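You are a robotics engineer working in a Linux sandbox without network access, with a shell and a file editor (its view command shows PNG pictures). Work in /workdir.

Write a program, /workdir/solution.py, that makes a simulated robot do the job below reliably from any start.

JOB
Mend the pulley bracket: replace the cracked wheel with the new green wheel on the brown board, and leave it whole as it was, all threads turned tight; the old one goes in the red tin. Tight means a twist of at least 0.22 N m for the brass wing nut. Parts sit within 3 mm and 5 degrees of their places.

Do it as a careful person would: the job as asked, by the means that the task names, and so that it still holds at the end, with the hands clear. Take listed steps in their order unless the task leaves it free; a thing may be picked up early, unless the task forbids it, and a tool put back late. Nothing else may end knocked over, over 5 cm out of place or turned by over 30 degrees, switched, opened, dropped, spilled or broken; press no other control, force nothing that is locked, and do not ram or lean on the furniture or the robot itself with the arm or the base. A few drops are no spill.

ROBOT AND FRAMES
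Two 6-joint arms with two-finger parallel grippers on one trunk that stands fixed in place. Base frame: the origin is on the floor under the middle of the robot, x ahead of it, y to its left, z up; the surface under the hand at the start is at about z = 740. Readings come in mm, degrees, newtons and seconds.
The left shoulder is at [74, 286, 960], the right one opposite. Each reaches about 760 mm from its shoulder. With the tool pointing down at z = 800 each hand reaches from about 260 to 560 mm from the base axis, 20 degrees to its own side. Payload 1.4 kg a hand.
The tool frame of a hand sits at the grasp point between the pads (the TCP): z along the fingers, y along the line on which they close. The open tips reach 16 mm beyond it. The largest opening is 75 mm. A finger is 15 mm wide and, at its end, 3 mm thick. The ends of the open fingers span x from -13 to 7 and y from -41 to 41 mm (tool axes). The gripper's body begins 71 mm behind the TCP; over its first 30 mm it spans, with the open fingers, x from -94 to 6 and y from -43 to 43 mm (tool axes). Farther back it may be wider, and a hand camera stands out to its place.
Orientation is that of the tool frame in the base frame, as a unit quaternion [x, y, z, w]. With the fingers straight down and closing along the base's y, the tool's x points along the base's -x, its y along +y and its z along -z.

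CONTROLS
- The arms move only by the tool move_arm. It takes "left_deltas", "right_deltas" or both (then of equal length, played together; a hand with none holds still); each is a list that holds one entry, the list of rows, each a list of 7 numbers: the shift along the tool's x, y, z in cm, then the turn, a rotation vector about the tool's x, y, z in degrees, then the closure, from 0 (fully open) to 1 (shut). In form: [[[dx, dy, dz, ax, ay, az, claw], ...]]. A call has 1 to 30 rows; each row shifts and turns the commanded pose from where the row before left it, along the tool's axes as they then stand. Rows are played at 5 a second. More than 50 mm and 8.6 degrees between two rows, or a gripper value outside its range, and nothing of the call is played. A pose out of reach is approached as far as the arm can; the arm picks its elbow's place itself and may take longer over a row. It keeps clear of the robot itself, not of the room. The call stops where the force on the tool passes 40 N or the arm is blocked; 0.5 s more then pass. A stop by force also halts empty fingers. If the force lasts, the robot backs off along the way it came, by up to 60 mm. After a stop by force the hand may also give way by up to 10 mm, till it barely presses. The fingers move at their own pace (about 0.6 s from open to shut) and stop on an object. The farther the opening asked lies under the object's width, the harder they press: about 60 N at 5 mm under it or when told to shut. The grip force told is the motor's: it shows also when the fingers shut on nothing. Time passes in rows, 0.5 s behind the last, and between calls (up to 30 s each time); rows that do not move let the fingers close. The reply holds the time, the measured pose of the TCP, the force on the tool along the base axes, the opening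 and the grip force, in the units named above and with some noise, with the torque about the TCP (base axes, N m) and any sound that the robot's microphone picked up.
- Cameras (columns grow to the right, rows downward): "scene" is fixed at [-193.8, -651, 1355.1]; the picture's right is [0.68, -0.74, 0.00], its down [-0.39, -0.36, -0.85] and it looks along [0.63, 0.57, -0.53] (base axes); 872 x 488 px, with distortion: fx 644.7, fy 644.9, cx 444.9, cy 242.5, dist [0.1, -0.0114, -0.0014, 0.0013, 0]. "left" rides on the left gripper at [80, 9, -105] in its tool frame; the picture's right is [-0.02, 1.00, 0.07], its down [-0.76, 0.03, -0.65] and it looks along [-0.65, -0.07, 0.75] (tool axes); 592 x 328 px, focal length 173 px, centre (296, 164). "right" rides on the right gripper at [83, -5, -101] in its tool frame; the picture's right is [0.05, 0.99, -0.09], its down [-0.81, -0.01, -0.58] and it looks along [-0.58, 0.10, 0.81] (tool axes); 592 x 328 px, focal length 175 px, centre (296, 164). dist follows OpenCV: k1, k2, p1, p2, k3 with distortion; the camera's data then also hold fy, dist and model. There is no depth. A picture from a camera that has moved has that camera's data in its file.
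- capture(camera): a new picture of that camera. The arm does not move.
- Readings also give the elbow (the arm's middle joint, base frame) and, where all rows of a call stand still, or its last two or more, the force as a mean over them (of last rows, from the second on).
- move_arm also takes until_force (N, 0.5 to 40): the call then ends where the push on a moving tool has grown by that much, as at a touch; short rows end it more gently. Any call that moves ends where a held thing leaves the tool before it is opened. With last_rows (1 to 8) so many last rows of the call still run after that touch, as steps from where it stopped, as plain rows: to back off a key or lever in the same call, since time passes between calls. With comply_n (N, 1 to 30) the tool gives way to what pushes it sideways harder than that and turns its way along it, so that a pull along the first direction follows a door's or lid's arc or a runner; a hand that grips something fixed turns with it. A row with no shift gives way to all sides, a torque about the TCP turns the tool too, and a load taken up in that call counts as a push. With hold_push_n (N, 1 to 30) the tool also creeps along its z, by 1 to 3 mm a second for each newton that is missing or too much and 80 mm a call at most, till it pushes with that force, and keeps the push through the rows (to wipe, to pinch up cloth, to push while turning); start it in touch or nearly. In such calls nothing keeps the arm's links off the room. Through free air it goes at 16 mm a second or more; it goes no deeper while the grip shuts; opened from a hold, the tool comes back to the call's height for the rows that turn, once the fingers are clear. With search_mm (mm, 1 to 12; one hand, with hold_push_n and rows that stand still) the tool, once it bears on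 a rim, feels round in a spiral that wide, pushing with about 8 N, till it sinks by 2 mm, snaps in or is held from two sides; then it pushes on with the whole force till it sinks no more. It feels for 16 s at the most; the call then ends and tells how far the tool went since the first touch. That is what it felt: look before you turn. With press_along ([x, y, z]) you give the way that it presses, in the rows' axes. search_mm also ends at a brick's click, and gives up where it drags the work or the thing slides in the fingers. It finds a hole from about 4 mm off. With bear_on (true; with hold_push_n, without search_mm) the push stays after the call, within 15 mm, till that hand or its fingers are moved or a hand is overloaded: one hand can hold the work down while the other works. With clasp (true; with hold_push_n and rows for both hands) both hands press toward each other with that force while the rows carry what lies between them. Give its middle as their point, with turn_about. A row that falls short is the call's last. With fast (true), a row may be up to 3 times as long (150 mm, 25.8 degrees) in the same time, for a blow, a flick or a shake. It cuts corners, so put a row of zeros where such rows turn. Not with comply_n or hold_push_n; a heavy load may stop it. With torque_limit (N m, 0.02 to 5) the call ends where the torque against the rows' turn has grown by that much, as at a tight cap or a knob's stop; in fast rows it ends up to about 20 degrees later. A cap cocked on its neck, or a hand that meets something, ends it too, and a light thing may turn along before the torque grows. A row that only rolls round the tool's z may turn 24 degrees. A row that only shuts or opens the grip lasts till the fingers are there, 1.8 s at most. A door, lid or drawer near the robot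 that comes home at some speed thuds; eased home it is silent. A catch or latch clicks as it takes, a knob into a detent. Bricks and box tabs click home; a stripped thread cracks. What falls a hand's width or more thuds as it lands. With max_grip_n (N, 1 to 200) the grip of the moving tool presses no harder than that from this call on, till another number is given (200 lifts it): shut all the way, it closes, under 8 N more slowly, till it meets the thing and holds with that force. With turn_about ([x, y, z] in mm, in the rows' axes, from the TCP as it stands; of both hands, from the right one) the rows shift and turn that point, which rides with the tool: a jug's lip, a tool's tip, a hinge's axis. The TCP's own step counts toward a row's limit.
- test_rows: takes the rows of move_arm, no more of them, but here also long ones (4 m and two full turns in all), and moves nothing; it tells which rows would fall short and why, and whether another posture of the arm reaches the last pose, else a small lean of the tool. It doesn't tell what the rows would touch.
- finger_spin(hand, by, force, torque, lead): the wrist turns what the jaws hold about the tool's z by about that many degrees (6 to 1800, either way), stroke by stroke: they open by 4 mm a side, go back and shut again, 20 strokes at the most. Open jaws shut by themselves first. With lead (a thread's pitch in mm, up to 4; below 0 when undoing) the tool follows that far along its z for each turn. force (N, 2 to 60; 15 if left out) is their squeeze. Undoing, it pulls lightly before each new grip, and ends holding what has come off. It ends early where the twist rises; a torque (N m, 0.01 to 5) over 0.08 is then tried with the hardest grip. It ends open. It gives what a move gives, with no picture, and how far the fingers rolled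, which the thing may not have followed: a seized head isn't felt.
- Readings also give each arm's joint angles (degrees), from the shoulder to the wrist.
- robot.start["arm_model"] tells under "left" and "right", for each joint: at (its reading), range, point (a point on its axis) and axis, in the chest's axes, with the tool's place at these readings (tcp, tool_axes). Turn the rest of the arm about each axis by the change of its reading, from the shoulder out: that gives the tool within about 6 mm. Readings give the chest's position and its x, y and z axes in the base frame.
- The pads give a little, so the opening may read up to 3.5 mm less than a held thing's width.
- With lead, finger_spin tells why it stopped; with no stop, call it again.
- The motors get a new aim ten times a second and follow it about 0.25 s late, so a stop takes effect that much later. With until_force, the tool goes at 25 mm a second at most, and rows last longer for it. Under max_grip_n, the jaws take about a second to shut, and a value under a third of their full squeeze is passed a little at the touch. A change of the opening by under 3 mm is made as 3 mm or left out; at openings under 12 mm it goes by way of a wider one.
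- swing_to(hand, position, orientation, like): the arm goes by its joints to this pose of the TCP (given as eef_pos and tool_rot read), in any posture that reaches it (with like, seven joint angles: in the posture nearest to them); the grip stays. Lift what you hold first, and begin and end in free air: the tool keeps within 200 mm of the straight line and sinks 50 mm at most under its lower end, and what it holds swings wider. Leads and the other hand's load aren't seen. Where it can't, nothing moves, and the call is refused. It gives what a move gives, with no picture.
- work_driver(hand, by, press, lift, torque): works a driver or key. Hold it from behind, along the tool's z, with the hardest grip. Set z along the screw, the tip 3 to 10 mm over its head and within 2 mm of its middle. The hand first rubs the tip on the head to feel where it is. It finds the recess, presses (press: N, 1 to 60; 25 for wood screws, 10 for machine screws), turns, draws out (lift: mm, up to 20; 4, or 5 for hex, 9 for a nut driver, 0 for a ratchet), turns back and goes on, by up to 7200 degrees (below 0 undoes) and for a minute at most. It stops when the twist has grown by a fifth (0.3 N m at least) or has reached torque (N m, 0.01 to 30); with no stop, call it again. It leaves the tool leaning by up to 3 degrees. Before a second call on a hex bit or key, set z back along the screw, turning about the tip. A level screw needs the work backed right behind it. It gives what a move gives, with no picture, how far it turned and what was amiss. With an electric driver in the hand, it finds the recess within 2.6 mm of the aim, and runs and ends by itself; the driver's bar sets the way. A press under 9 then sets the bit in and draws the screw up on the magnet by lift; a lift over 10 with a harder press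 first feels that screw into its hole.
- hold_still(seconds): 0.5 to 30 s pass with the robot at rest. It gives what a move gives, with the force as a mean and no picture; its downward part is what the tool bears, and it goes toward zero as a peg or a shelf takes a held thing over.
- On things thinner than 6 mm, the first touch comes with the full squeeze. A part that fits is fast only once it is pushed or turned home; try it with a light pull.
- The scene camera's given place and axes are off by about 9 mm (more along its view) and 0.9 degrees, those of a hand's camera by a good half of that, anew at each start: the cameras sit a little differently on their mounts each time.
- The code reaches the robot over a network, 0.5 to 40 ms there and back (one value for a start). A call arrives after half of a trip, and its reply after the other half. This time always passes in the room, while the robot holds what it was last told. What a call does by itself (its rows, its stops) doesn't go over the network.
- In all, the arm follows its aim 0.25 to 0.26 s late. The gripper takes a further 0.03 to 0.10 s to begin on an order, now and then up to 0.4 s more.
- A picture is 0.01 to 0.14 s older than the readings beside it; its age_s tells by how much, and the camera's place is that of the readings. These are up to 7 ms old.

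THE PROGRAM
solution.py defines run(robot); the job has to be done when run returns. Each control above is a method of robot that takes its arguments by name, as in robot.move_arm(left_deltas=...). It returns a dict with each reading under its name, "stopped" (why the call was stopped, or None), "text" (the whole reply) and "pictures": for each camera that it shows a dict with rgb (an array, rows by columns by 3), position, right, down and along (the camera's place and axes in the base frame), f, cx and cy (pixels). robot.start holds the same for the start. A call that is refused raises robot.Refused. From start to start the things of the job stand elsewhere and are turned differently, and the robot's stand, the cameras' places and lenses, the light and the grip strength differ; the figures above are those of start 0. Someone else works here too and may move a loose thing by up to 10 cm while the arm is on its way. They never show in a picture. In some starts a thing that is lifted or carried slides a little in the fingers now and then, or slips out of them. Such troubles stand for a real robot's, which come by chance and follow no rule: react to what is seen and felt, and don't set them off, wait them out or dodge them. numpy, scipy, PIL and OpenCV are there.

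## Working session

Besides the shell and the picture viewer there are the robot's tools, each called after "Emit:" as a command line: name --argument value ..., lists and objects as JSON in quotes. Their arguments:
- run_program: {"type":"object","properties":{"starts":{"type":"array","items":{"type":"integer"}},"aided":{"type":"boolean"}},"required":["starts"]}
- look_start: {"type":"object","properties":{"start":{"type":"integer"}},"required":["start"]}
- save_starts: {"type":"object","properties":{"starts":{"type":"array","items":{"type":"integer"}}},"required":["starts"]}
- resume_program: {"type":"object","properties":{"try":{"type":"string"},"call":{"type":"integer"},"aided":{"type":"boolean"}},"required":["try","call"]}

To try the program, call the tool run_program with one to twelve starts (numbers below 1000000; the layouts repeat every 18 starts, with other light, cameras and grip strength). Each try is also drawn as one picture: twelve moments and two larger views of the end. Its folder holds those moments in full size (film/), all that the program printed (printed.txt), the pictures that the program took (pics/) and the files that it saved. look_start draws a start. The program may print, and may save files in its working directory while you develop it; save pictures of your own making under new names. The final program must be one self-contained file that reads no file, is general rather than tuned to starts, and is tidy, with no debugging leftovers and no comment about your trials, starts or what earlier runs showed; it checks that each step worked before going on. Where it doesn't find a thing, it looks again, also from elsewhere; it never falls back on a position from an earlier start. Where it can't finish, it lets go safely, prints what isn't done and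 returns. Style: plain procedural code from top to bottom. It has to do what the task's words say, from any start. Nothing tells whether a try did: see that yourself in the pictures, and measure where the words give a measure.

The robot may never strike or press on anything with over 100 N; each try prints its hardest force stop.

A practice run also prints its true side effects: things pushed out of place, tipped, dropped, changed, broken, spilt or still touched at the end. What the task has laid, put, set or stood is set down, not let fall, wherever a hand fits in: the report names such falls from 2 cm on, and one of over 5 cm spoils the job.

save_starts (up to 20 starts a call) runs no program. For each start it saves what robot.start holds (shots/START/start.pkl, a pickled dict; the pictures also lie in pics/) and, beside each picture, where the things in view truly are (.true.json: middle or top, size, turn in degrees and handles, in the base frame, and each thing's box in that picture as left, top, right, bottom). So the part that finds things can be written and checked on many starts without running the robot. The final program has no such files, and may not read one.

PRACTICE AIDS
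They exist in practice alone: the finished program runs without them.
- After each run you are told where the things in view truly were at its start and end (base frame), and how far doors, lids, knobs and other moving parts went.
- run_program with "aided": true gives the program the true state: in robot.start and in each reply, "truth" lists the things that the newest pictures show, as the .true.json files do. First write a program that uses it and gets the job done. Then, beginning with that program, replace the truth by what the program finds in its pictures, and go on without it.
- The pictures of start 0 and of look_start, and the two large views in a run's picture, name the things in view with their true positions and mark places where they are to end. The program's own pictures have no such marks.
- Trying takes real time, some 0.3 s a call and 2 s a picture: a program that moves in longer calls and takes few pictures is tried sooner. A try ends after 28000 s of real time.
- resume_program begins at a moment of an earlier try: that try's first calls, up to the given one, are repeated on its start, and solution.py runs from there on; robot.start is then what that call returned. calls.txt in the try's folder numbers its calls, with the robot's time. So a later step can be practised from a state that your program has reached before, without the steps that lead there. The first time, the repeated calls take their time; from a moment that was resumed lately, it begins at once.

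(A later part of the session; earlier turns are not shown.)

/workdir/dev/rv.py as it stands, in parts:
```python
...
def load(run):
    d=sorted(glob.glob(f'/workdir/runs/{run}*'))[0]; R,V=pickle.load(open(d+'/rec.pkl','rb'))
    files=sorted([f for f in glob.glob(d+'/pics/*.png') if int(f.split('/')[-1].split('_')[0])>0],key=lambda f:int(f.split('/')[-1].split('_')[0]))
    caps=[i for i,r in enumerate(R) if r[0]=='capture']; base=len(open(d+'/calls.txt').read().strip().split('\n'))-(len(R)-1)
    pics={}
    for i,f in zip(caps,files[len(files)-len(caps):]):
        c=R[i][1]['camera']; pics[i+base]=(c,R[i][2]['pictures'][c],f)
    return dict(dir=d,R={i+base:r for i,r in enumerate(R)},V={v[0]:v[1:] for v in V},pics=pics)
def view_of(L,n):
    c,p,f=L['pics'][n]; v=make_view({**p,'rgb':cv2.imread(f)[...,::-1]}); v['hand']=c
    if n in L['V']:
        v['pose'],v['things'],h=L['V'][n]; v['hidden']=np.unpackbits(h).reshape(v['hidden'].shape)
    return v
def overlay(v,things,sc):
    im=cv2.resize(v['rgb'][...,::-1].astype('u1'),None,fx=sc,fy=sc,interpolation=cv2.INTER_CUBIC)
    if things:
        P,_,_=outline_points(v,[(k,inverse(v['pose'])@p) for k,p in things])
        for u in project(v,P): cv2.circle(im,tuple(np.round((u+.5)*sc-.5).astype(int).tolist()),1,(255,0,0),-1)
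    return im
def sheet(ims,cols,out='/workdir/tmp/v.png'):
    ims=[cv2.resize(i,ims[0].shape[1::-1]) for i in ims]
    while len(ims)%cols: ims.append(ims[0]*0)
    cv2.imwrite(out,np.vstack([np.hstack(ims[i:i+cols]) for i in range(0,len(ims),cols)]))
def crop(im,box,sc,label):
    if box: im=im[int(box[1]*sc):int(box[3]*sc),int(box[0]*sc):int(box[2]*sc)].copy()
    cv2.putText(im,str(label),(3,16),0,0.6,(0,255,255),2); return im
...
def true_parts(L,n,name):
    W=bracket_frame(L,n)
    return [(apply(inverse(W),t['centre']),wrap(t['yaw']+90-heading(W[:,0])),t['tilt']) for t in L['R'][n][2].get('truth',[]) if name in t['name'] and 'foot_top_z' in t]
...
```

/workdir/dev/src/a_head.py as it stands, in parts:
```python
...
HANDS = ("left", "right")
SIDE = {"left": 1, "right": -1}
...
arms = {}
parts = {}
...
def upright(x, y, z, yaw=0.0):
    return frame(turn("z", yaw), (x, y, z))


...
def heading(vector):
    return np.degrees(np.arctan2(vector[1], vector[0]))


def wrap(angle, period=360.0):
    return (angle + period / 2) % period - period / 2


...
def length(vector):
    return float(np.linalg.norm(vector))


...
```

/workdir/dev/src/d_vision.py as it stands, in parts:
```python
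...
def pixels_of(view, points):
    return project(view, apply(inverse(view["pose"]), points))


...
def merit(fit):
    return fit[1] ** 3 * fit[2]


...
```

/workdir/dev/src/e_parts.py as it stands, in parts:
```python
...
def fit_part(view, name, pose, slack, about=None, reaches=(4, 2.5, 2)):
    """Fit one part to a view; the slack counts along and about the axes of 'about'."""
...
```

```bash
cd /workdir && for s in 0 1 6 9 13 16 20 22 23 25 29 30; do echo "--- $s"; dev/lg 017_start$s 200 | grep '!!TROUBLE\|>>' | grep -v 'heard: pop\|heard: snap' | head -14; done
```

```text
--- 0
[359 508s] >> stopped in row 10 (right hand): the torque grew by the amount asked; the commanded pose is now the measured one
[437 630s] >> stopped in row 6 (left hand): the torque grew by the amount asked; the commanded pose is now the measured one
--- 1
[36 42s] >> stopped in row 4 (left hand): the arm was blocked (hand on something outside); the commanded pose is now the measured one
[36 42s] !!TROUBLE the bracket is not held down
[38 45s] >> left hand out of reach, approached as far as the arm can: row 1 (row 1: the arm is stretched; short by 7.0 mm and 2.0 degrees)
[38 45s] !!TROUBLE a move was cut short
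[388 547s] >> stopped in row 7 (right hand): the torque grew by the amount asked; the commanded pose is now the measured one
[477 679s] >> stopped in row 10 (left hand): the torque grew by the amount asked; the commanded pose is now the measured one
--- 6
[181 314s] !!TROUBLE the left nut is not seen where it was set down
[434 593s] >> stopped in row 9 (right hand): the torque grew by the amount asked; the commanded pose is now the measured one
[518 717s] >> stopped in row 3 (left hand): the force on the tool passed its limit at 50 N (the readings are from after the stop); the commanded pose is now the measured one
[519 719s] >> stopped in row 5 (left hand): the force on the tool passed its limit at 50 N (the readings are from after the stop); the commanded pose is now the measured one
[520 720s] >> stopped in row 5 (left hand): the force on the tool passed its limit at 58 N (the readings are from after the stop); the commanded pose is now the measured one
[522 722s] >> stopped in row 3 (left hand): the force on the tool passed its limit at 48 N (the readings are from after the stop); the commanded pose is now the measured one
[587 844s] >> stopped in row 6 (left hand): the force on the tool passed its limit at 43 N (the readings are from after the stop); the commanded pose is now the measured one
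[590 847s] >> stopped in row 3 (left hand): the force on the tool passed its limit at 42 N (the readings are from after the stop); the commanded pose is now the measured one
[609 895s] !!TROUBLE the left nut did not come tight
[618 905s] !!TROUBLE the left nut is not seen on its stud
[627 916s] !!TROUBLE the left nut is not seen on its stud
[636 926s] !!TROUBLE the left nut is not seen on its stud
--- 9
[358 501s] >> stopped in row 9 (right hand): the torque grew by the amount asked; the commanded pose is now the measured one
[438 625s] >> stopped in row 9 (left hand): the torque grew by the amount asked; the commanded pose is now the measured one
--- 13
[233 370s] !!TROUBLE the tin was not reached
[400 586s] >> stopped in row 3 (right hand): the torque grew by the amount asked; the commanded pose is now the measured one
[482 710s] >> stopped in row 9 (left hand): the torque grew by the amount asked; the commanded pose is now the measured one
--- 16
[221 324s] !!TROUBLE the cracked wheel is not seen where it was set down
[249 356s] !!TROUBLE the cracked wheel could not be reached
[277 386s] !!TROUBLE the cracked wheel could not be reached
[305 417s] !!TROUBLE the cracked wheel could not be reached
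--- 20
[353 503s] >> stopped in row 9 (right hand): the torque grew by the amount asked; the commanded pose is now the measured one
[440 631s] >> stopped in row 9 (left hand): the torque grew by the amount asked; the commanded pose is now the measured one
--- 22
[222 333s] !!TROUBLE the cracked wheel is not seen where it was set down
[375 525s] >> stopped in row 9 (right hand): the torque grew by the amount asked; the commanded pose is now the measured one
[473 668s] >> stopped in row 6 (left hand): the torque grew by the amount asked; the commanded pose is now the measured one
--- 23
[216 321s] !!TROUBLE the cracked wheel is not seen where it was set down
[250 355s] !!TROUBLE the cracked wheel could not be reached
[287 390s] !!TROUBLE the cracked wheel could not be reached
[321 424s] !!TROUBLE the cracked wheel could not be reached
--- 25
[346 503s] >> stopped in row 9 (right hand): the torque grew by the amount asked; the commanded pose is now the measured one
[425 625s] >> stopped in row 1 (left hand): the force on the tool passed its limit at 45 N (the readings are from after the stop); the commanded pose is now the measured one
[427 632s] >> stopped in row 17 (left hand): the torque grew by the amount asked; the commanded pose is now the measured one
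[476 801s] !!TROUBLE the left nut is not seen on its stud
[485 812s] !!TROUBLE the left nut is not seen on its stud
[494 823s] !!TROUBLE the left nut is not seen on its stud
[503 834s] !!TROUBLE the left nut is not seen on its stud
--- 29
[218 334s] !!TROUBLE the cracked wheel is not seen where it was set down
[259 374s] !!TROUBLE the cracked wheel could not be reached
[300 414s] !!TROUBLE the cracked wheel could not be reached
[344 456s] !!TROUBLE the cracked wheel could not be reached
--- 30
[222 329s] !!TROUBLE the cracked wheel is not seen where it was set down
[264 370s] !!TROUBLE the cracked wheel could not be reached
[305 408s] !!TROUBLE the cracked wheel could not be reached
[345 447s] !!TROUBLE the cracked wheel could not be reached
```

```bash
cd /workdir && dev/lg 017_start25 190 | awk '/===== tighten the left nut/{p=1} p' | head -60
```

```text
[368 521s] ===== tighten the left nut
[370 523s] look left 0.99 818 [1.1 1.13 0.15 0.28 -0.18 -0.13]
[370 523s] see left nut 0.66 29 [-120.4 134.8 0] y-115 t0 err [-0.1 0.4 0] -10 T0
[373 526s] look left 0.99 933 [0.43 -0.03 0.53 -0.02 0.07 0.15]
[373 526s] see left nut 0.56 29 [-120.3 134.7 0] y-115 t0 err [0 0.3 0] -10 T0
[375 527s] look left 0.99 926 [-0.83 -0.39 -0.21 0.04 0.04 -0.21]
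[375 527s] grip left nut 14.60 0.50 [-120.2 135.2 0] y-114 t0 err [0.1 -0.2 0] -11 T0 [0.7 -0.1 -9.1]
[377 531s] look left 0.95 1270 [-2.61 -1.06 -1.62 -0.12 -0.17 -0.48]
[377 531s] load left nut 0.50 17 0.70 [0.2 0.4 0 -0.1 -0.4 0] [-2.8 152.4 75.4] y-92 t0 err [0 -0.6 0.4] -10 T0
[381 534s] look left 0.94 1253 [0.64 -0.36 0.04 -0.08 -0.17 -0.03]
[381 534s] load left nut 0.49 16 0.65 [0.2 0.2 0 -0.1 -0.6 -0.4] [0.7 154.7 66.9] y-91 t0 err [-0.3 -0.5 -0.1] -11 T0
[385 537s] push l 72.8>73.6 F1.5
[386 538s] push l 70.0>71.3 F1.3
[387 538s] push l 67.3>68.2 F-0.2
[388 539s] push l 64.5>66.7 F0.7
[389 540s] push l 61.7>63.1 F1.7
[390 541s] push l 59.0>60.9 F1.1
[391 541s] push l 56.2>58.2 F0.6
[392 542s] push l 53.4>55.0 F0.4
[393 543s] push l 50.6>52.4 F1.2
[394 544s] push l 47.9>49.9 F2.1
[395 544s] push l 45.1>47.0 F0.2
[395 544s] thread left nut 0 0 [37.9] [-1 153.3 37.9] y-91 t0 err [0 -1.8 -1.1] -14 T0
[397 547s] fork 0
[399 550s] look left 0.91 630 [0.24 -0.26 1.05 -0.08 0.31 0.37]
[401 552s] look left 0.93 1068 [-0.26 1.8 -0.23 0.23 -0.09 -0.07]
[403 554s] look left 0.84 644 [-0.61 -0.04 0.83 -0.06 0.07 0.04]
[404 554s] look left 0.84 643 [-0.32 0.5 0.63 0.02 -0.02 0.01]
[404 554s] nut 0.85 [-0.2 155.2 38.4] y104 t0 err [0.8 0.1 -0.6] 1 T0 39.00 -91.17
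[413 592s] look left 0.89 1066 [0.45 0.83 -0.62 0.03 -0.03 -0.02]
[413 592s] nut 0.85 [0 154.9 33.3] y95 t0 err [-0.1 -0.2 -0.7] 1 T0 34.62 104.06
[420 619s] look left 0.92 1274 [0.47 0.94 -1.57 -0.13 -0.05 -0.09]
[420 619s] nut 0.73 [0 155.1 30.7] y96 t0 err [0 0 -0.3] -33 T0 31.62 -40.94
[422 622s] look left 0.92 1150 [1.39 -1.09 2.58 -0.04 -0.54 -0.17]
[425 625s] >> stopped in row 1 (left hand): the force on the tool passed its limit at 45 N (the readings are from after the stop); the commanded pose is now the measured one
[426 626s] gripped 29.78 7.28 [([0, -154.1, 41, 104.2, 0]), ([0, 156.1, 41, -63.8, 0])] at [2 154.7 55.8] dq [-0.1 0.4 -0.1] F [-3.4 2.5 17.4] 0.00 op 7.20
[427 632s] >> stopped in row 17 (left hand): the torque grew by the amount asked; the commanded pose is now the measured one
[428 634s] tighten -52.72 [(104.2), (-69.8)] at [1.2 153.9 48] dq [-0.3 -0.1 0.6] F [0.4 -0.8 19] 0.09 op 7.20
[429 634s] tighten -54.72 [(104.2), (-69.8)] at [1 153.8 47.8] dq [-0.1 0.1 1.7] F [-4.4 0.2 18.2] 0.16 op 7.20
[430 635s] tighten -56.72 [(104.2), (-69.8)] at [0.8 153.4 47.8] dq [-0.2 0.1 2.2] F [-2.4 0.9 18.1] 0.22 op 7.20
[431 636s] tighten -58.72 [(104.2), (-69.8)] at [0.9 153.8 47.7] dq [-0.2 0.1 2.3] F [-2.8 1.6 18.6] 0.27 op 7.20
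[432 637s] tighten -60.72 [(104.2), (-70.8)] at [0.9 154.1 48] dq [-0.3 -0.1 1.8] F [-2.8 0.7 16.1] 0.25 op 7.20
[433 637s] tighten -62.72 [(104.2), (-71.8)] at [0.9 154 48.2] dq [-0.3 -0.2 1.9] F [-1.7 -0.2 17.8] 0.22 op 7.20
[434 638s] tighten -64.72 [(104.2), (-72.8)] at [0.6 153.7 48.1] dq [-0.9 0 2] F [-3.6 0.9 16.4] 0.16 op 7.20
[435 639s] tighten -66.72 [(104.2), (-72.8)] at [0.7 153.9 48.1] dq [-0.5 0 1.8] F [-2.2 0.5 16.2] 0.21 op 7.20
[439 647s] look left 0.64 392 [-0.47 0.32 -3.13 0.18 0.13 -0.03]
[439 647s] nut 0.66 [0 155 40.2] y2 t0 err [0 -0.1 6.2] 78 T1 31.50 -155.83
[448 686s] look left 0.52 489 [1.69 -8.24 -4.12 0.63 2.03 0.36]
[448 686s] nut 0.67 [0 155 38.5] y101 t0 err [8.1 -2.8 0.5] 36 T2 34.35 2.25
[457 724s] look left 0.61 692 [5.71 -1.72 -7.22 -0.11 3.29 -1.38]
[457 724s] nut 0.83 [0 155 31.3] y161 t0 err [9.1 -3.8 -5.7] -4 T2 32.62 100.71
[461 738s] look left 0.51 565 [1.52 -9.56 -4.19 1.08 1.58 0.62]
[461 738s] nut 0.62 [0 155 39.5] y100 t0 err [8.1 -2.8 1.5] 43 T2 31.62 173.47
[470 776s] look left 0.55 595 [-14.41 5.73 -9.37 -0.15 -3.75 0.99]
[470 776s] nut 0.76 [-0.1 154.8 36] y20 t0 err [-11.3 4.3 -4] 0 T5 33.61 -80.27
[476 801s] look left 0.41 424 [-5.42 6.66 -2.98 0.1 0.7 0.89]
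[476 801s] nut 0.33 [0 155 39.2] y163 t0 err [2.8 30 1.2] 73 T3 31.62 91.00
[476 801s] !!TROUBLE the left nut is not seen on its stud
[478 805s] fork 0
[480 807s] look left 0.53 383 [-5.14 4.18 -3.69 -0.25 1.01 0.89]
```

```bash
cd /workdir && dev/lg 017_start6 190 | awk '/===== tighten the left nut/{p=1} p' | grep -v '  push\| push ' | head -64
```

```text
[464 616s] ===== tighten the left nut
[466 618s] look left 0.95 875 [0.54 1.86 0.4 0.51 -0.25 0.01]
[466 618s] see left nut 0.70 33 [-119 133.7 0] y70 t0 err [0.4 -0.1 0] 0 T0
[469 620s] look left 0.97 874 [0.08 -1 0.08 0.04 -0.03 -0.15]
[469 620s] see left nut 0.69 37 [-118.8 133.4 0] y70 t0 err [0.6 -0.4 0] 0 T0
[472 622s] look left 0.97 867 [0.35 0.31 0.41 -0.02 -0.04 0.11]
[472 622s] grip left nut 14.90 0.77 [-118.4 134.7 0] y71 t0 err [-0.2 0.2 0] 0 T0 [-0.3 0.2 -9.2]
[474 626s] look left 0.77 1031 [-0.82 0.12 -0.2 -0.14 -0.22 0.14]
[474 626s] load left nut 0.91 32 0.89 [0.2 -0.1 0 0.5 -1.3 -0.5] [0.5 154.4 74.1] y103 t0 err [-0.2 0.3 -0.9] 1 T1
[479 630s] look left 0.77 1013 [0.02 -0.54 -0.3 -0.02 0.12 -0.11]
[479 630s] load left nut 0.83 30 0.86 [0.2 -0.1 0 0.4 -1.3 -0.5] [0 155.2 66.2] y103 t0 err [0.2 0.8 -0.8] 1 T1
[490 638s] thread left nut 0 0 [38.4] [-0.9 153.7 38.4] y103 t0 err [-0.7 -0.7 -0.6] -1 T0
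[492 640s] fork 0
[494 643s] look left 0.87 594 [0.86 -0.09 0.51 -0.34 0.17 0.15]
[496 645s] look left 0.80 1028 [-0.1 1.29 -0.37 0.34 -0.05 0.08]
[498 647s] look left 0.86 510 [-0.92 -0.32 0.83 -0.05 0.35 -0.01]
[499 647s] look left 0.85 512 [-0.46 0.02 0.34 -0.03 0.26 0.15]
[499 647s] nut 0.83 [-0.1 155.1 38.5] y103 t0 err [0.1 0.7 -0.5] -1 T0 39.00 102.88
[508 685s] look left 0.81 980 [0.4 -0.29 -0.58 0.15 -0.4 -0.16]
[508 685s] nut 0.75 [-0.1 154.9 34] y94 t0 err [0.1 0.5 -1] 0 T0 34.62 -77.19
[515 713s] look left 0.78 1015 [-0.02 1.07 -0.95 0.18 -0.19 -0.05]
[515 713s] nut 0.59 [0 155.1 31.7] y83 t0 err [0.2 0.7 -0.3] -46 T0 31.62 137.88
[517 716s] look left 0.83 908 [4.1 -0.34 6.42 0.02 -1.39 0.04]
[518 717s] >> stopped in row 3 (left hand): the force on the tool passed its limit at 50 N (the readings are from after the stop); the commanded pose is now the measured one
[519 719s] >> stopped in row 5 (left hand): the force on the tool passed its limit at 50 N (the readings are from after the stop); the commanded pose is now the measured one
[520 720s] >> stopped in row 5 (left hand): the force on the tool passed its limit at 58 N (the readings are from after the stop); the commanded pose is now the measured one
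[521 721s] gripped 1.45 -21.05 [([-1, -155.1, 42, 115.4, 0]), ([-0.2, 154.4, 42, -54.6, 0])] at [2.1 154.8 63.7] dq [-0.1 -0.1 0.3] F [-1.3 -0.5 17.9] 0.00 op 7.00
[522 722s] >> stopped in row 3 (left hand): the force on the tool passed its limit at 48 N (the readings are from after the stop); the commanded pose is now the measured one
[523 723s] tighten -23.05 [(115.4), (-54.6)] at [-1.5 154.9 49.8] dq [-2 0.1 0.2] F [-5.4 0.3 36.1] -0.08 op 7.40
[524 724s] tighten -25.05 [(115.4), (-54.6)] at [-1.5 154.8 49.6] dq [-1.7 0.1 0.7] F [-3 0.2 34.6] 0.00 op 7.20
[525 725s] tighten -27.05 [(115.4), (-54.6)] at [-1.3 155.8 49] dq [-1.8 0.3 0.5] F [-3 -0.7 35.8] -0.07 op 7.20
[526 725s] tighten -29.05 [(115.4), (-54.6)] at [-1.2 156 48.5] dq [-2.1 0.2 0.3] F [-4.8 -0.5 35.1] -0.07 op 7.20
[527 726s] tighten -31.05 [(115.4), (-54.6)] at [-1.4 155.3 48.4] dq [-1.8 0.3 0.6] F [-2.4 -0.6 36.1] -0.03 op 7.20
[528 727s] tighten -33.05 [(115.4), (-54.6)] at [-1.4 155.1 48.1] dq [-1.5 0.2 0.4] F [-3.3 -1.1 34.3] -0.04 op 7.20
[529 728s] tighten -35.05 [(115.4), (-54.6)] at [-1.1 155.5 48.2] dq [-1.7 0.2 0.7] F [-4.6 -1.4 29.8] 0.00 op 7.20
[530 728s] tighten -37.05 [(115.4), (-54.6)] at [-1.1 155.9 47.9] dq [-1.8 0.4 1.3] F [-4.5 -1.8 32.7] 0.04 op 7.20
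[531 729s] tighten -39.05 [(115.4), (-54.6)] at [-1.1 156.1 47.8] dq [-1.9 0.6 1.6] F [-3.9 -2.5 31.9] 0.08 op 7.20
[532 730s] tighten -41.05 [(115.4), (-54.6)] at [-1 156 47.9] dq [-1.6 0.4 1.6] F [-1.5 -1.3 30.1] 0.09 op 7.20
[533 730s] tighten -43.05 [(115.4), (-54.6)] at [-0.8 156 48] dq [-2.1 0.6 2.1] F [-1.6 -3.1 30.4] 0.20 op 7.20
[534 731s] tighten -45.05 [(115.4), (-55.6)] at [-1.1 156 47.8] dq [-1.6 0.4 1.9] F [-1.8 -1.6 30.7] 0.19 op 7.20
[535 732s] tighten -47.05 [(115.4), (-57.6)] at [-1.1 155.4 47.6] dq [-1.5 0.3 2.1] F [-1.5 -0.8 32.6] 0.19 op 7.20
[536 732s] tighten -49.05 [(115.4), (-59.6)] at [-1 155.9 47.7] dq [-1.6 0.5 1.9] F [-3 -1.9 30.2] 0.14 op 7.40
[537 733s] tighten -51.05 [(115.4), (-61.6)] at [-1.1 155.9 47.7] dq [-2.1 0.5 1.8] F [-2.7 -2.1 31.8] 0.09 op 7.40
[538 734s] tighten -53.05 [(115.4), (-63.6)] at [-1.2 155.8 47.8] dq [-1.7 0.4 1.3] F [-3.8 -1.4 29.1] 0.11 op 7.40
[539 735s] tighten -55.05 [(115.4), (-65.6)] at [-1 155.9 47.9] dq [-1.8 0.6 1.5] F [-3.1 -1.1 29.4] 0.06 op 7.40
[540 735s] tighten -57.05 [(115.4), (-67.6)] at [-1.2 156 47.6] dq [-1.8 0.4 1.4] F [-2.9 -2.7 31.2] 0.02 op 7.40
[541 736s] tighten -59.05 [(115.4), (-68.6)] at [-1.1 156.1 47.6] dq [-1.8 0.6 1.7] F [-3.6 -2.7 31.7] 0.08 op 7.40
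[542 737s] tighten -61.05 [(115.4), (-70.6)] at [-1.2 156.4 47.5] dq [-1.6 0.3 1.3] F [-3.5 -1.7 33.3] 0.08 op 7.20
[543 738s] tighten -63.05 [(115.4), (-72.6)] at [-1.1 156.2 47.6] dq [-1.8 0.6 1.3] F [-1.8 -1.6 32.1] 0.00 op 7.20
[544 738s] tighten -65.05 [(115.4), (-73.6)] at [-1.3 156.4 47.5] dq [-1.8 0.4 1.2] F [-4.1 -2.8 30.5] 0.05 op 7.20
[545 739s] tighten -67.05 [(115.4), (-74.6)] at [-1.3 156.2 47.7] dq [-1.2 0.4 1.9] F [-0.7 -2.5 30] 0.15 op 7.20
[546 740s] tighten -69.05 [(115.4), (-75.6)] at [-1.4 156 47.7] dq [-1.2 0.7 2.3] F [-2.6 -2.7 29.7] 0.15 op 7.20
[547 741s] tighten -71.05 [(115.4), (-75.6)] at [-1.3 156.1 47.6] dq [-1.3 0.5 2] F [-2.6 -1.1 29] 0.15 op 7.20
[548 741s] tighten -73.05 [(115.4), (-75.6)] at [-1.3 155.9 47.7] dq [-1.3 0.5 2.5] F [-2.4 -2.6 28.8] 0.15 op 7.20
[549 742s] tighten -75.05 [(115.4), (-75.6)] at [-1.2 156.4 47.7] dq [-1.1 0.4 2.3] F [-1.4 -1.8 28.7] 0.21 op 7.20
[550 743s] tighten -77.05 [(115.4), (-75.6)] at [-1.2 156.2 47.7] dq [-1.4 0.3 2.2] F [-1 -0.6 29.3] 0.17 op 7.20
[551 744s] tighten -79.05 [(115.4), (-75.6)] at [-1.1 156.5 47.7] dq [-1.4 0.3 2] F [-0.5 -2.4 29.2] 0.13 op 7.40
[552 744s] tighten -81.05 [(115.4), (-75.6)] at [-1.2 156 47.8] dq [-1.6 0.4 1.7] F [0.1 -1.7 29.1] 0.19 op 7.40
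[553 745s] tighten -83.05 [(115.4), (-76.6)] at [-1.1 156.5 47.8] dq [-1.8 0.3 1.7] F [-0.5 -1.9 29.1] 0.15 op 7.40
[554 746s] tighten -85.05 [(115.4), (-77.6)] at [-1.4 156.5 47.5] dq [-1.8 0.3 1.6] F [-3 -1.2 30.3] 0.15 op 7.40
[555 746s] tighten -87.05 [(115.4), (-77.6)] at [-1.4 156.2 47.5] dq [-1.6 0.3 1.9] F [-2.5 -1.5 30.2] 0.13 op 7.20
[556 747s] tighten -89.05 [(115.4), (-78.6)] at [-1.3 156.3 47.3] dq [-1.8 0.2 1.2] F [-4.2 -1.9 30.6] 0.10 op 7.40
[560 755s] look left 0.79 475 [-2.36 -0.89 -7.73 -0.15 1.28 -0.19]
[560 755s] nut 0.87 [-0.1 155 30.9] y100 t0 err [0.1 0.6 -1.1] -1 T0 31.50 16.17
```

```bash
cd /workdir && cat dev/rv.py && cat tmp/n2.py && cat dev/tr.py
```

```text
"""helpers to load recorded runs.  CLI: rv.py RUN scale cols box|- n1 n2 ... (call numbers; overlay unless n has 'r' suffix)"""
import sys,glob,pickle; sys.path.insert(0,'/workdir')
import solution as S
from solution import *
def load(run):
    d=sorted(glob.glob(f'/workdir/runs/{run}*'))[0]; R,V=pickle.load(open(d+'/rec.pkl','rb'))
    files=sorted([f for f in glob.glob(d+'/pics/*.png') if int(f.split('/')[-1].split('_')[0])>0],key=lambda f:int(f.split('/')[-1].split('_')[0]))
    caps=[i for i,r in enumerate(R) if r[0]=='capture']; base=len(open(d+'/calls.txt').read().strip().split('\n'))-(len(R)-1)
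    pics={}
    for i,f in zip(caps,files[len(files)-len(caps):]):
        c=R[i][1]['camera']; pics[i+base]=(c,R[i][2]['pictures'][c],f)
    return dict(dir=d,R={i+base:r for i,r in enumerate(R)},V={v[0]:v[1:] for v in V},pics=pics)
def view_of(L,n):
    c,p,f=L['pics'][n]; v=make_view({**p,'rgb':cv2.imread(f)[...,::-1]}); v['hand']=c
    if n in L['V']:
        v['pose'],v['things'],h=L['V'][n]; v['hidden']=np.unpackbits(h).reshape(v['hidden'].shape)
    return v
def overlay(v,things,sc):
    im=cv2.resize(v['rgb'][...,::-1].astype('u1'),None,fx=sc,fy=sc,interpolation=cv2.INTER_CUBIC)
    if things:
        P,_,_=outline_points(v,[(k,inverse(v['pose'])@p) for k,p in things])
        for u in project(v,P): cv2.circle(im,tuple(np.round((u+.5)*sc-.5).astype(int).tolist()),1,(255,0,0),-1)
    return im
def sheet(ims,cols,out='/workdir/tmp/v.png'):
    ims=[cv2.resize(i,ims[0].shape[1::-1]) for i in ims]
    while len(ims)%cols: ims.append(ims[0]*0)
    cv2.imwrite(out,np.vstack([np.hstack(ims[i:i+cols]) for i in range(0,len(ims),cols)]))
def crop(im,box,sc,label):
    if box: im=im[int(box[1]*sc):int(box[3]*sc),int(box[0]*sc):int(box[2]*sc)].copy()
    cv2.putText(im,str(label),(3,16),0,0.6,(0,255,255),2); return im
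def bracket_frame(L,n):
    """true board frame at call n, from the truth of the parts that stay on the bracket (mean over nearby calls)"""
    W0=pickle.loads(list(pickle.load(open(L['dir']+'/marks.pkl','rb')).values())[0])[3] if 'W' not in L else L['W']; L['W']=W0
    A=[];B=[]
    for i in range(max(n-2,min(L['R'])),min(n+3,max(L['R']))):
        for t in L['R'][i][2].get('truth',[]):
            if 'foot_top_z' not in t: continue
            c=apply(inverse(W0),t['centre'])
            if abs(c[0])<6 and t['name'] in('green wheel','washing line bracket','cracked wheel','brass wing nut') and c[2]<50 and abs(c[1])<170 and not('wheel' in t['name'] and c[2]>16):
                y=min((0,-155,155)+AXLES,key=lambda y:abs(y-c[1])); A.append(y); B.append(c[:2]-[0,y])
    A=np.array(A);B=np.array(B); k=np.polyfit(A,B[:,0],1) if np.ptp(A)>100 else (0,B[:,0].mean())
    return W0@upright(k[1],B[:,1].mean(),0,-np.degrees(k[0])*0.5)
def true_parts(L,n,name):
    W=bracket_frame(L,n)
    return [(apply(inverse(W),t['centre']),wrap(t['yaw']+90-heading(W[:,0])),t['tilt']) for t in L['R'][n][2].get('truth',[]) if name in t['name'] and 'foot_top_z' in t]
if __name__=='__main__':
    L=load(sys.argv[1]); sc=float(sys.argv[2]); box=None if sys.argv[4]=='-' else list(map(int,sys.argv[4].split(','))); ims=[]
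    for a in sys.argv[5:]:
        v=view_of(L,int(a.rstrip('r'))); ims.append(crop(overlay(v,None if a[-1]=='r' else v.get('things'),sc),box,sc,a))
    sheet(ims,int(sys.argv[3]))
import sys,re; sys.path.insert(0,'/workdir/dev')
from rv import *
np.set_printoptions(precision=2,suppress=True,linewidth=200)
out=[]
for run in '016_start1 016_start3 016_start10 016_start14 016_start8'.split():
    L=load(run); last=None
    for l in open(L['dir']+'/log.txt'):
        if '] nut ' not in l: continue
        n=int(l[1:].split()[0]); v=view_of(L,n); s=SIDE[v['hand']]
        c,yaw,_=min(true_parts(L,n,'nut'),key=lambda t:length(t[0]-[0,s*155,42]))
        if last is not None and abs(last-yaw)<3: continue
        last=yaw; parts.clear(); parts.update({str(i):dict(kind=k,pose=p,at='bracket') for i,(k,p) in enumerate(v['things']) if k not in('bracket','nut')}); parts['n']=dict(kind='nut',at='bracket')
        for h in HANDS: arms[h]={'load':None}
        fits=[fit_part(v,'n',upright(0,s*155,z,y),(0.3,0.3,3,0.5,0.5,15)) for z in np.linspace(31.5,39,3) for y in range(0,180,20)]
        m=colour_mask(v,'brass'); back=inverse(v['pose']); zone=silhouette(v,[apply(back,turned([(24,28),(24,62)],s*155)['corners'])])&~silhouette(v,[apply(back,turned([(4,40),(4,63.5)],s*155)['corners'])])&~v['hidden']
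        def iou(p):
            a=silhouette(v,[apply(back@p,b['corners']) for b in SHAPES['nut']])&zone; b=m&zone
            return (a&b).sum()/(a|b).sum()
        a=max(fits,key=merit); b=max(fits,key=lambda f:merit(f)*iou(f[0])**6)
        out.append([a[1],wrap(heading(a[0][:,0])-yaw,180),a[0][2,3]+10-c[2],iou(a[0]),wrap(heading(b[0][:,0])-yaw,180),b[0][2,3]+10-c[2],iou(b[0])])
O=np.array(out); print(len(O),O.mean(0),O.min(0),O.max(0),O[(np.abs(O[:,[1,4]])>3).any(1)],sep='\n')
"""tr.py RUN a b name... : per call truth (board frame at start) of named things + hand readings"""
import sys,pickle; sys.path.insert(0,'/workdir'); sys.path.insert(0,'/workdir/dev')
from rv import *
L=load(sys.argv[1]); M=pickle.load(open(L['dir']+'/marks.pkl','rb')); W=pickle.loads(list(M.values())[0])[3]
for i in range(int(sys.argv[2]),int(sys.argv[3])+1):
    n,kw,r=L['R'][i]; s='%d '%i
    if n=='capture': continue
    for h in HANDS:
        if h+'_deltas' in kw: s+='%s%d %s F%s T%.2f op%.0f '%(h[0],len(kw[h+'_deltas'][0]),apply(inverse(W),r[h+'_eef_pos']).round().astype(int),np.round(r[h+'_wrist_force']).astype(int),r[h+'_ft_torque'][2],r[h+'_opening'])
    for name in sys.argv[4:]:
        sg={'+':1,'-':-1}.get(name[-1],0); name=name.rstrip('+-')
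        for t in r.get('truth',[]):
            if name in t['name'] and 'foot_top_z' in t and apply(inverse(W),t['centre'])[1]*sg>=0: s+='| %s y%.0f t%d '%(apply(inverse(W),t['centre']).round().astype(int),wrap(t['yaw']+90-heading(W[:,0])),t['tilt'])
    print(' '.join(s.split()).replace('[ ','['))
```

```bash
cd /workdir && for s in 0 1 6 9 13 16 20 22 23 25 29 30; do echo -n "$s: "; dev/lg 017_start$s 200 | grep '\] nut ' | sed 's/^\[\([0-9]*\) .* nut \([0-9.]*\) .* err \[[^]]*\] \(-\?[0-9]*\) T.*/\1:\2:\3/' | tr '\n' ' '; echo; done
```

```text
0: 98:0.94:0 112:0.94:0 137:0.94:1 152:0.84:8 338:0.94:0 347:0.92:0 354:0.92:1 414:0.88:0 423:0.90:1 430:0.71:-12 
1: 117:0.95:0 131:0.77:11 155:0.81:0 170:0.72:-1 367:0.93:-1 376:0.91:1 383:0.88:-9 456:0.79:-1 465:0.76:1 472:0.76:1 
6: 106:0.63:0 120:0.83:-1 147:0.86:-2 162:0.70:8 414:0.77:0 423:0.71:13 430:0.79:0 499:0.83:-1 508:0.75:0 515:0.59:-46 560:0.87:-1 562:0.86:57 567:0.84:38 572:0.87:-2 574:0.85:-1 576:0.84:-2 578:0.77:-2 580:0.79:-2 582:0.73:-1 584:0.83:-1 586:0.80:-57 598:0.82:0 600:0.86:-1 602:0.87:-2 604:0.92:-2 606:0.88:-2 608:0.88:-2 618:0.11:-9 627:0.11:15 636:0.15:12 
9: 92:0.92:-1 106:0.89:-1 133:0.91:0 148:0.78:11 337:0.85:-1 346:0.88:-11 353:0.91:0 417:0.88:-1 426:0.87:0 433:0.73:1 
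13: 96:0.73:-1 110:0.65:-1 135:0.96:0 150:0.81:2 369:0.80:0 378:0.59:-9 385:0.85:1 395:0.62:-10 461:0.87:-1 470:0.69:-11 477:0.83:1 
16: 101:0.90:0 115:0.79:0 140:0.95:1 155:0.91:-1 
20: 97:0.87:0 111:0.76:-1 134:0.87:0 149:0.94:0 333:0.94:0 342:0.80:1 349:0.91:1 419:0.89:0 428:0.75:-9 435:0.78:1 
22: 99:0.88:-1 113:0.65:9 138:0.92:0 153:0.91:0 354:0.91:0 363:0.77:-9 370:0.82:-11 443:0.94:-1 452:0.94:1 459:0.88:1 469:0.83:0 
23: 96:0.79:-1 110:0.72:9 135:0.79:1 150:0.87:0 
25: 99:0.82:-1 113:0.86:-1 136:0.94:0 151:0.73:-12 325:0.81:-1 334:0.82:0 341:0.82:0 404:0.85:1 413:0.85:1 420:0.73:-33 439:0.66:78 448:0.67:36 457:0.83:-4 461:0.62:43 470:0.76:0 476:0.33:73 485:0.25:-31 494:0.36:-62 503:0.34:-60 
29: 100:0.92:0 114:0.75:0 138:0.86:1 153:0.77:-1 
30: 101:0.81:0 115:0.86:-1 139:0.86:1 154:0.86:-1 
```

```bash
cd /workdir && cat > tmp/n3.py <<'E'
import sys; sys.path.insert(0,'/workdir/dev')
from rv import *
ims=[]
for run,n in [('017_start25',420),('017_start6',515),('017_start6',562),('017_start0',430),('017_start1',131),('017_start22',370),('017_start13',395),('017_start9',346)]:
    L=load(run); v=view_of(L,n); s=SIDE[v['hand']]
    u=pixels_of(v,[[0,s*155,45]])[0].astype(int)
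    ims.append(crop(overlay(v,None,6),[u[0]-32,u[1]-28,u[0]+32,u[1]+28],6,run[9:]+':'+str(n)))
sheet(ims,4)
E
python3 tmp/n3.py
```

```text
(no output)
```

View /workdir/tmp/v.png

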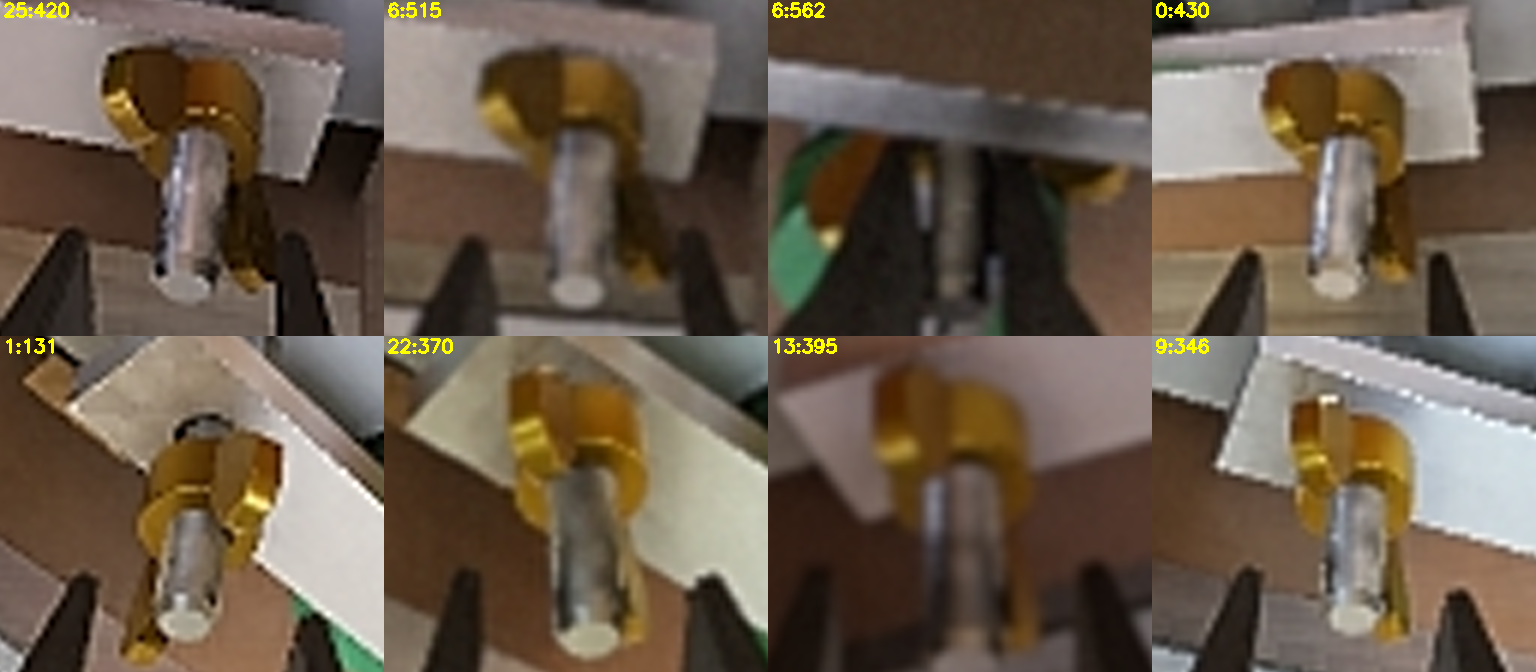

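```bash
cd /workdir && cat > tmp/n4.py <<'E'
import sys,re,time; sys.path.insert(0,'/workdir/dev')
from rv import *
np.set_printoptions(precision=2,suppress=True,linewidth=200)
D=[]
for run in sorted(glob.glob('/workdir/runs/01[67]_*')):
    run=run.split('/')[-1]; L=load(run+'/../'+run) if 0 else None
    d='/workdir/runs/'+run
    L=load(run); last=None
    if L['dir']!=d: print('?',run); continue
    for l in open(d+'/log.txt'):
        if '] nut ' not in l: continue
        n=int(l[1:].split()[0])
        if (run,n>421) ==('017_start25',True) or (run,n>516)==('017_start6',True): continue
        v=view_of(L,n); s=SIDE[v['hand']]
        c,yaw,t=min(true_parts(L,n,'nut'),key=lambda t:length(t[0]-[0,s*155,42]))
        if t>1 or (last is not None and abs(last-yaw)<3): continue
        last=yaw; D.append((run,n,v,s,c,yaw))
pickle.dump(D,open('/workdir/tmp/nutviews.pkl','wb')); print(len(D))
E
python3 tmp/n4.py
cat > tmp/n5.py <<'E'
import sys,re,time; sys.path.insert(0,'/workdir/dev')
from rv import *
np.set_printoptions(precision=2,suppress=True,linewidth=200)
D=pickle.load(open('/workdir/tmp/nutviews.pkl','rb')); out=[]; t0=time.time()
for run,n,v,s,c,yaw in D:
    parts.clear(); parts.update({str(i):dict(kind=k,pose=p,at='bracket') for i,(k,p) in enumerate(v['things']) if k not in('bracket','nut')}); parts['n']=dict(kind='nut',at='bracket')
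    for h in HANDS: arms[h]={'load':None}
    fits=[fit_part(v,'n',upright(0,s*155,z,y),(0.3,0.3,3,0.5,0.5,15)) for z in np.linspace(31.5,39,3) for y in range(0,180,6)]
    a=max(fits,key=merit); b=max((f for f in fits if abs(wrap(heading(f[0][:,0])-heading(a[0][:,0]),180))>7),key=merit)
    out.append([a[1],a[2],wrap(heading(a[0][:,0])-yaw,180),a[0][2,3]+10-c[2],merit(b)/merit(a)])
    if abs(out[-1][2])>3 or out[-1][4]>0.8: print(run,n,np.array(out[-1]))
O=np.array(out); print(len(O),O.mean(0),O.min(0),O.max(0),(time.time()-t0)/len(O),sep='\n')
E
python3 tmp/n5.py
```

```text
155
016_start1 97 [  0.83  39.94 -13.23  -0.5    0.98]
016_start1 149 [ 0.8  36.17 -0.73  0.1   0.85]
016_start10 339 [ 0.77 44.35  1.75 -0.08  0.8 ]
016_start10 371 [ 0.83 34.16 -0.16 -1.51  0.87]
016_start14 127 [ 0.83 49.7  -0.67 -0.03  0.88]
016_start3 111 [ 0.8  38.47 -1.62  0.21  0.97]
016_start8 134 [ 0.86 23.94  0.29 -0.07  0.97]
016_start8 431 [ 0.87 26.58 -0.82 -0.27  0.93]
017_start1 155 [ 0.85 26.76  0.07 -0.29  0.86]
017_start1 170 [ 0.72 29.43 -0.91  0.09  0.85]
017_start20 111 [ 0.76 39.12 -1.13  0.04  0.94]
017_start20 134 [ 0.88 30.03 -7.57  0.19  0.9 ]
017_start22 153 [ 0.91 38.73 -0.14  0.27  0.82]
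017_start23 96 [ 0.79 27.66 -1.04 -1.3   0.96]
017_start23 150 [ 0.87 33.57 -0.15  0.08  0.87]
017_start29 114 [ 0.76 36.81  0.02  0.21  0.85]
017_start6 106 [ 0.64 26.6  -0.74 -0.84  0.9 ]
017_start6 162 [ 0.79 30.53 -1.25  0.17  0.91]
017_start6 423 [ 0.72 26.6   1.1   0.15  0.98]
017_start9 346 [ 0.91 34.6   0.53  0.28  0.88]
155
[ 0.86 42.08 -0.17 -0.13  0.52]
[  0.64  22.63 -13.23  -1.57   0.14]
[ 0.97 75.85  1.75  2.11  0.98]
0.7904908580164756
```

```bash
cd /workdir && python3 dev/tr.py 017_start25 419 447 nut+ 'line br'; python3 - <<'E'
import sys; sys.path.insert(0,'/workdir/dev')
from rv import *
L=load('017_start25')
for i in (426,427,436,437,438): print(i,L['R'][i][2]['time_s'],{k:(np.array(v).round(1).tolist()[0][:4] if 'delt' in k else v) for k,v in L['R'][i][1].items()}, L['R'][i][2]['left_joint angles'])
E
```

```text
419 l21 [-1 144 82] F[2 -1 -3] T0.02 op23 | [0 155 41] y-51 t0 | [0 1 35] y0 t0
421 l7 [-2 146 69] F[-2 0 21] T0.00 op23 | [0 155 41] y-51 t0 | [0 1 35] y0 t0
423 l4 [-4 148 62] F[-7 1 30] T0.10 op23 | [0 155 41] y-52 t0 | [0 0 35] y0 t0
424 l3 [-5 149 59] F[-9 1 35] T0.07 op23 | [0 155 41] y-52 t0 | [0 0 35] y0 t0
425 l1 [-2 147 69] F[-1 -1 17] T-0.01 op23 | [0 155 41] y-52 t0 | [0 0 35] y0 t0
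426 l2 [-1 147 69] F[-3 2 17] T0.00 op7 | [0 156 41] y-64 t0 | [0 1 35] y0 t0
427 l19 [0 148 62] F[1 -1 6] T-0.04 op7 | [0 156 41] y-70 t0 | [0 1 35] y0 t0
428 l3 [-1 148 61] F[0 -1 19] T0.09 op7 | [0 156 41] y-70 t0 | [0 1 35] y0 t0
429 l1 [-1 148 60] F[-4 0 18] T0.16 op7 | [0 156 41] y-70 t0 | [0 1 35] y0 t0
430 l1 [-1 148 60] F[-2 1 18] T0.22 op7 | [0 156 41] y-70 t0 | [0 1 35] y0 t0
431 l1 [-1 148 60] F[-3 2 19] T0.27 op7 | [0 156 41] y-70 t0 | [0 1 35] y0 t0
432 l1 [-1 149 60] F[-3 1 16] T0.25 op7 | [0 156 41] y-71 t0 | [0 1 35] y0 t0
433 l1 [-1 149 60] F[-2 0 18] T0.22 op7 | [0 156 41] y-72 t0 | [0 1 35] y0 t0
434 l1 [-1 148 60] F[-4 1 16] T0.16 op7 | [0 156 41] y-73 t0 | [0 1 35] y0 t0
435 l1 [-1 148 60] F[-2 0 16] T0.21 op7 | [0 156 41] y-73 t0 | [0 1 35] y0 t0
436 l1 [-1 148 60] F[0 0 18] T-0.01 op7 | [0 156 41] y-73 t0 | [0 1 35] y0 t0
437 l2 [-1 149 61] F[-2 1 18] T0.08 op11 | [0 156 41] y-76 t0 | [0 1 35] y0 t0
438 l3 [-1 148 69] F[-4 1 -12] T0.09 op11 | [0 155 44] y-76 t1 | [0 1 36] y0 t1
440 l20 [-8 150 74] F[-2 -1 -12] T-0.43 op11 | [-9 156 50] y-100 t2 | [-4 1 40] y2 t2
441 l21 [-7 150 72] F[-3 1 -12] T-0.37 op11 | [-9 157 48] y-100 t2 | [-4 2 39] y2 t2
442 l21 [-7 150 72] F[-2 0 -12] T-0.40 op12 | [-8 158 48] y-100 t2 | [-4 3 39] y2 t2
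443 l21 [-8 151 74] F[-5 1 -11] T-0.37 op12 | [-9 158 50] y-100 t2 | [-4 3 40] y2 t2
444 l21 [-7 151 72] F[4 -2 -8] T-0.43 op12 | [-8 158 47] y-100 t2 | [-3 3 38] y1 t2
445 l21 [-7 151 72] F[-4 0 -9] T-0.44 op12 | [-8 158 47] y-100 t2 | [-4 3 38] y1 t2
446 l30 [-7 151 72] F[-6 3 -10] T-0.38 op13 | [-8 158 48] y-100 t2 | [-4 3 39] y2 t2
447 l17 [-5 148 72] F[-6 3 -10] T-0.03 op13 | [-8 158 48] y65 t2 | [-3 3 38] y1 t2
426 626.3 {'left_deltas': [[-0.0, -0.0, -0.0, 0.0, 0.0, 0.0, 1.0], [-0.0, -0.0, -0.0, 0.0, 0.0, 0.0, 1.0]], 'fast': False, 'max_grip_n': 200.0} [26.0, 39.4, 0.0, 89.7, 31.2, 92.1, 8.2]
427 632.5 {'left_deltas': [[0.6, 0.1, 1.3, 0.5, 0.5, 1.6, 1.0], [-0.0, 0.0, 0.0, 1.1, -0.0, 3.9, 1.0], [0.0, 0.0, 0.0, 1.0, 0.0, 3.9, 1.0], [0.0, 0.0, 0.0, 1.0, 0.0, 3.8, 1.0]], 'fast': False, 'torque_limit': 0.15} [25.6, 41.5, 0.0, 87.2, 37.1, 77.7, -49.8]
436 639.7 {'left_deltas': [[-0.0, -0.0, -0.0, -0.5, 0.0, -2.0, 1.0]], 'fast': False} [25.6, 42.1, 0.0, 86.4, 39.9, 75.9, -62.4]
437 645.5 {'left_deltas': [[0.0, -0.0, 0.0, 0.0, 0.0, 0.0, 0.7], [0.0, -0.0, 0.0, 0.0, 0.0, 0.0, 0.7]], 'fast': False, 'max_grip_n': 200.0} [25.4, 42.1, 0.0, 86.3, 40.1, 75.6, -62.3]
438 646.6 {'left_deltas': [[-0.3, 0.1, -0.9, 0.0, 0.0, 0.0, 0.7], [-0.3, 0.1, -1.0, 0.0, 0.0, 0.0, 0.7], [-0.1, 0.0, -0.4, 0.0, 0.0, 0.0, 0.7]], 'fast': False} [25.5, 41.6, 0.0, 85.2, 41.9, 75.6, -62.4]
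```

```bash
cd /workdir && for s in 0 1 6 9 13 16 20 22 23 25 29 30; do echo -n "$s: "; dev/lg 017_start$s 200 | grep '\] lay \|\] thread ' | sed 's/^\[\([0-9]*\) [^]]*\] \(.\)[a-z]* \(.\)[a-z]* \(.\).* err \(\[[^]]*\]\) .* T\(.*\)/\2\3\4\5T\6/' | tr '\n' ' '; echo; done
```

```text
0: lrc[0 -0.4 0.2]T0 llc[0.4 -0.5 0]T0 lrn[0.1 -0.9 0.9]T0 lln[0.2 -0.4 0.2]T1 lb[[0 -1.4 0.5]T0 lcw[-0.5 -0.9 0.1]T0 lcw[0.1 0.1 0.2]T0 tnw[0.9 -0.5 -0.7]T0 tb0[-3.1 -1.6 -2]T0 trn[2.1 0.3 -1.8]T0 tln[-2.6 -0.4 -2.2]T0 trc[1.3 -0.9 -1.2]T0 tlc[-2.1 0 -0.4]T0 
1: lrc[1.5 -0.2 0]T1 llc[0.5 0.3 0.2]T0 lrn[1.1 -0.1 -0.5]T0 lln[-0.1 -0.1 0.6]T0 lb[[1.3 -0.2 -1.9]T2 lcw[-0.1 0.1 0.6]T1 lcw[-0.1 -0.3 -0.8]T0 tnw[-0.6 0.1 -1.7]T4 tb0[3.3 0.2 -2.7]T4 trn[2.1 1.2 -0.8]T0 tln[0.9 -1 -1.7]T0 trc[1.9 -1.5 -0.7]T1 tlc[2.4 -1.7 -2.2]T1 
6: lrc[0.4 -1.2 -0.2]T1 llc[0.9 -0.2 -0.6]T0 lrn[-0.3 -0.6 0.4]T0 lln[0 -0.6 0]T0 lln[0.2 -0.2 -0.9]T0 lb[[-0.2 -0.1 1.1]T0 lcw[0 -0.3 -0.8]T1 lnw[-0.8 2 0.7]T1 tnw[0.9 1.2 -1.6]T0 tb0[-0.2 -1.7 -16.9]T7 tb0[1.2 0.4 -1.5]T0 trn[1.1 0.9 -1.1]T0 tln[-0.7 -0.7 -0.6]T0 
9: lrc[0.2 -0.7 0.4]T0 llc[-0.5 -0.4 -0.1]T0 lrn[0.9 -0.6 -0.3]T0 lln[-0.6 -0.4 0.7]T0 lb[[-0.2 -0.8 1.5]T0 lcw[-0.6 -0.7 1.1]T0 lnw[0.3 0.2 0]T1 tnw[-0.5 0.5 -0.2]T0 tb0[-0.1 -0.2 -0.5]T0 trn[-0.4 0 0]T0 tln[0.1 0.5 -2.2]T0 trc[-1.5 0.5 -0.1]T1 tlc[1 -0.9 -2]T1 
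13: lrc[0 -0.9 0.9]T0 llc[0.5 -0.3 0.1]T1 lrn[-0.4 -1.2 1.1]T0 lln[0.8 -0.9 0.1]T1 lb[[1 0.1 -0.8]T0 lcw[-0.6 0 -1.2]T1 lcw[0 0 0.1]T0 tnw[1.2 -0.7 -0.9]T1 tb0[1.9 1.5 -0.8]T1 trn[3 0.6 -1.7]T0 tln[-1 -0.1 -0.7]T0 trc[3.6 0.7 -1.9]T1 tlc[0.2 -0.3 -0.4]T1 
16: lrc[1.2 -1.3 0.3]T0 llc[0.2 -0.1 0.4]T1 lrn[0.5 -0.8 0.7]T0 lln[1.2 -1.2 0.1]T0 lb[[1 -0.8 1.2]T0 lcw[2.7 -0.5 -0.5]T1 
20: lrc[1.4 -0.7 0]T1 llc[0 -0.7 -0.4]T1 lrn[0.4 -0.5 0.5]T0 lln[-0.5 -1.3 1.6]T1 lb[[0.4 -0.5 0.3]T0 lcw[0.2 -0.6 5.7]T0 tnw[0.3 0 -0.6]T0 tb0[0.8 -0.9 -0.1]T0 trn[-0.6 -1.2 -0.9]T0 tln[-0.8 -0.4 -1.6]T0 trc[0.8 -0.4 -2.7]T1 tlc[-0.2 -1.3 -0.1]T0 
22: lrc[0.9 -0.1 -0.2]T1 llc[0.7 -0.5 0.6]T1 lrn[0.6 -0.8 -0.1]T0 lln[0.4 -0.7 0.8]T0 lb[[0.6 0 2.5]T0 lcw[1.3 -0.9 0.1]T0 lcw[4.6 -2.2 -3.4]T0 tnw[1 -0.8 0.2]T0 tb0[2 -0.3 -1.1]T1 trn[0.7 0.3 -0.7]T0 tln[1.1 -1.3 -1.5]T0 trc[0.7 -0.1 -0.9]T0 tlc[2.2 -0.7 -1.8]T0 
23: lrc[-0.4 0.2 -0.2]T1 llc[0.4 -0.1 -0.1]T0 lrn[1.6 -0.3 -0.3]T0 lln[-0.8 -0.2 0.1]T1 lb[[0.9 0.1 1.2]T0 lcw[1.3 -0.2 -0.6]T0 
25: lrc[0.7 -0.4 0.4]T0 llc[0.6 -0.8 0.7]T1 lrn[-0.7 -1 6.2]T1 lln[1.1 0.6 -0.2]T1 lb[[1.2 -0.7 1.2]T0 lcw[1 0.1 3]T3 tnw[1.4 -1.1 -0.7]T0 tb0[0.4 -0.5 -0.6]T1 trn[-1 -1.1 -0.9]T0 tln[0 -1.8 -1.1]T0 
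29: lrc[0.3 -0.6 -0.1]T0 llc[-0.5 0.7 -0.1]T1 lrn[-0.1 -0.7 0.1]T0 lln[0 0.1 -0.3]T0 lb[[1.5 0.2 -0.1]T0 lcw[1.3 -0.4 -0.8]T3 
30: lrc[0.4 -0.4 0.1]T0 llc[-0.3 -0.1 0.3]T0 lrn[-0.3 0.4 0.8]T0 lln[-0.7 0.5 1.3]T0 lb[[0.4 0.4 2.2]T0 lcw[-0.4 -0.2 -1.9]T0 
```

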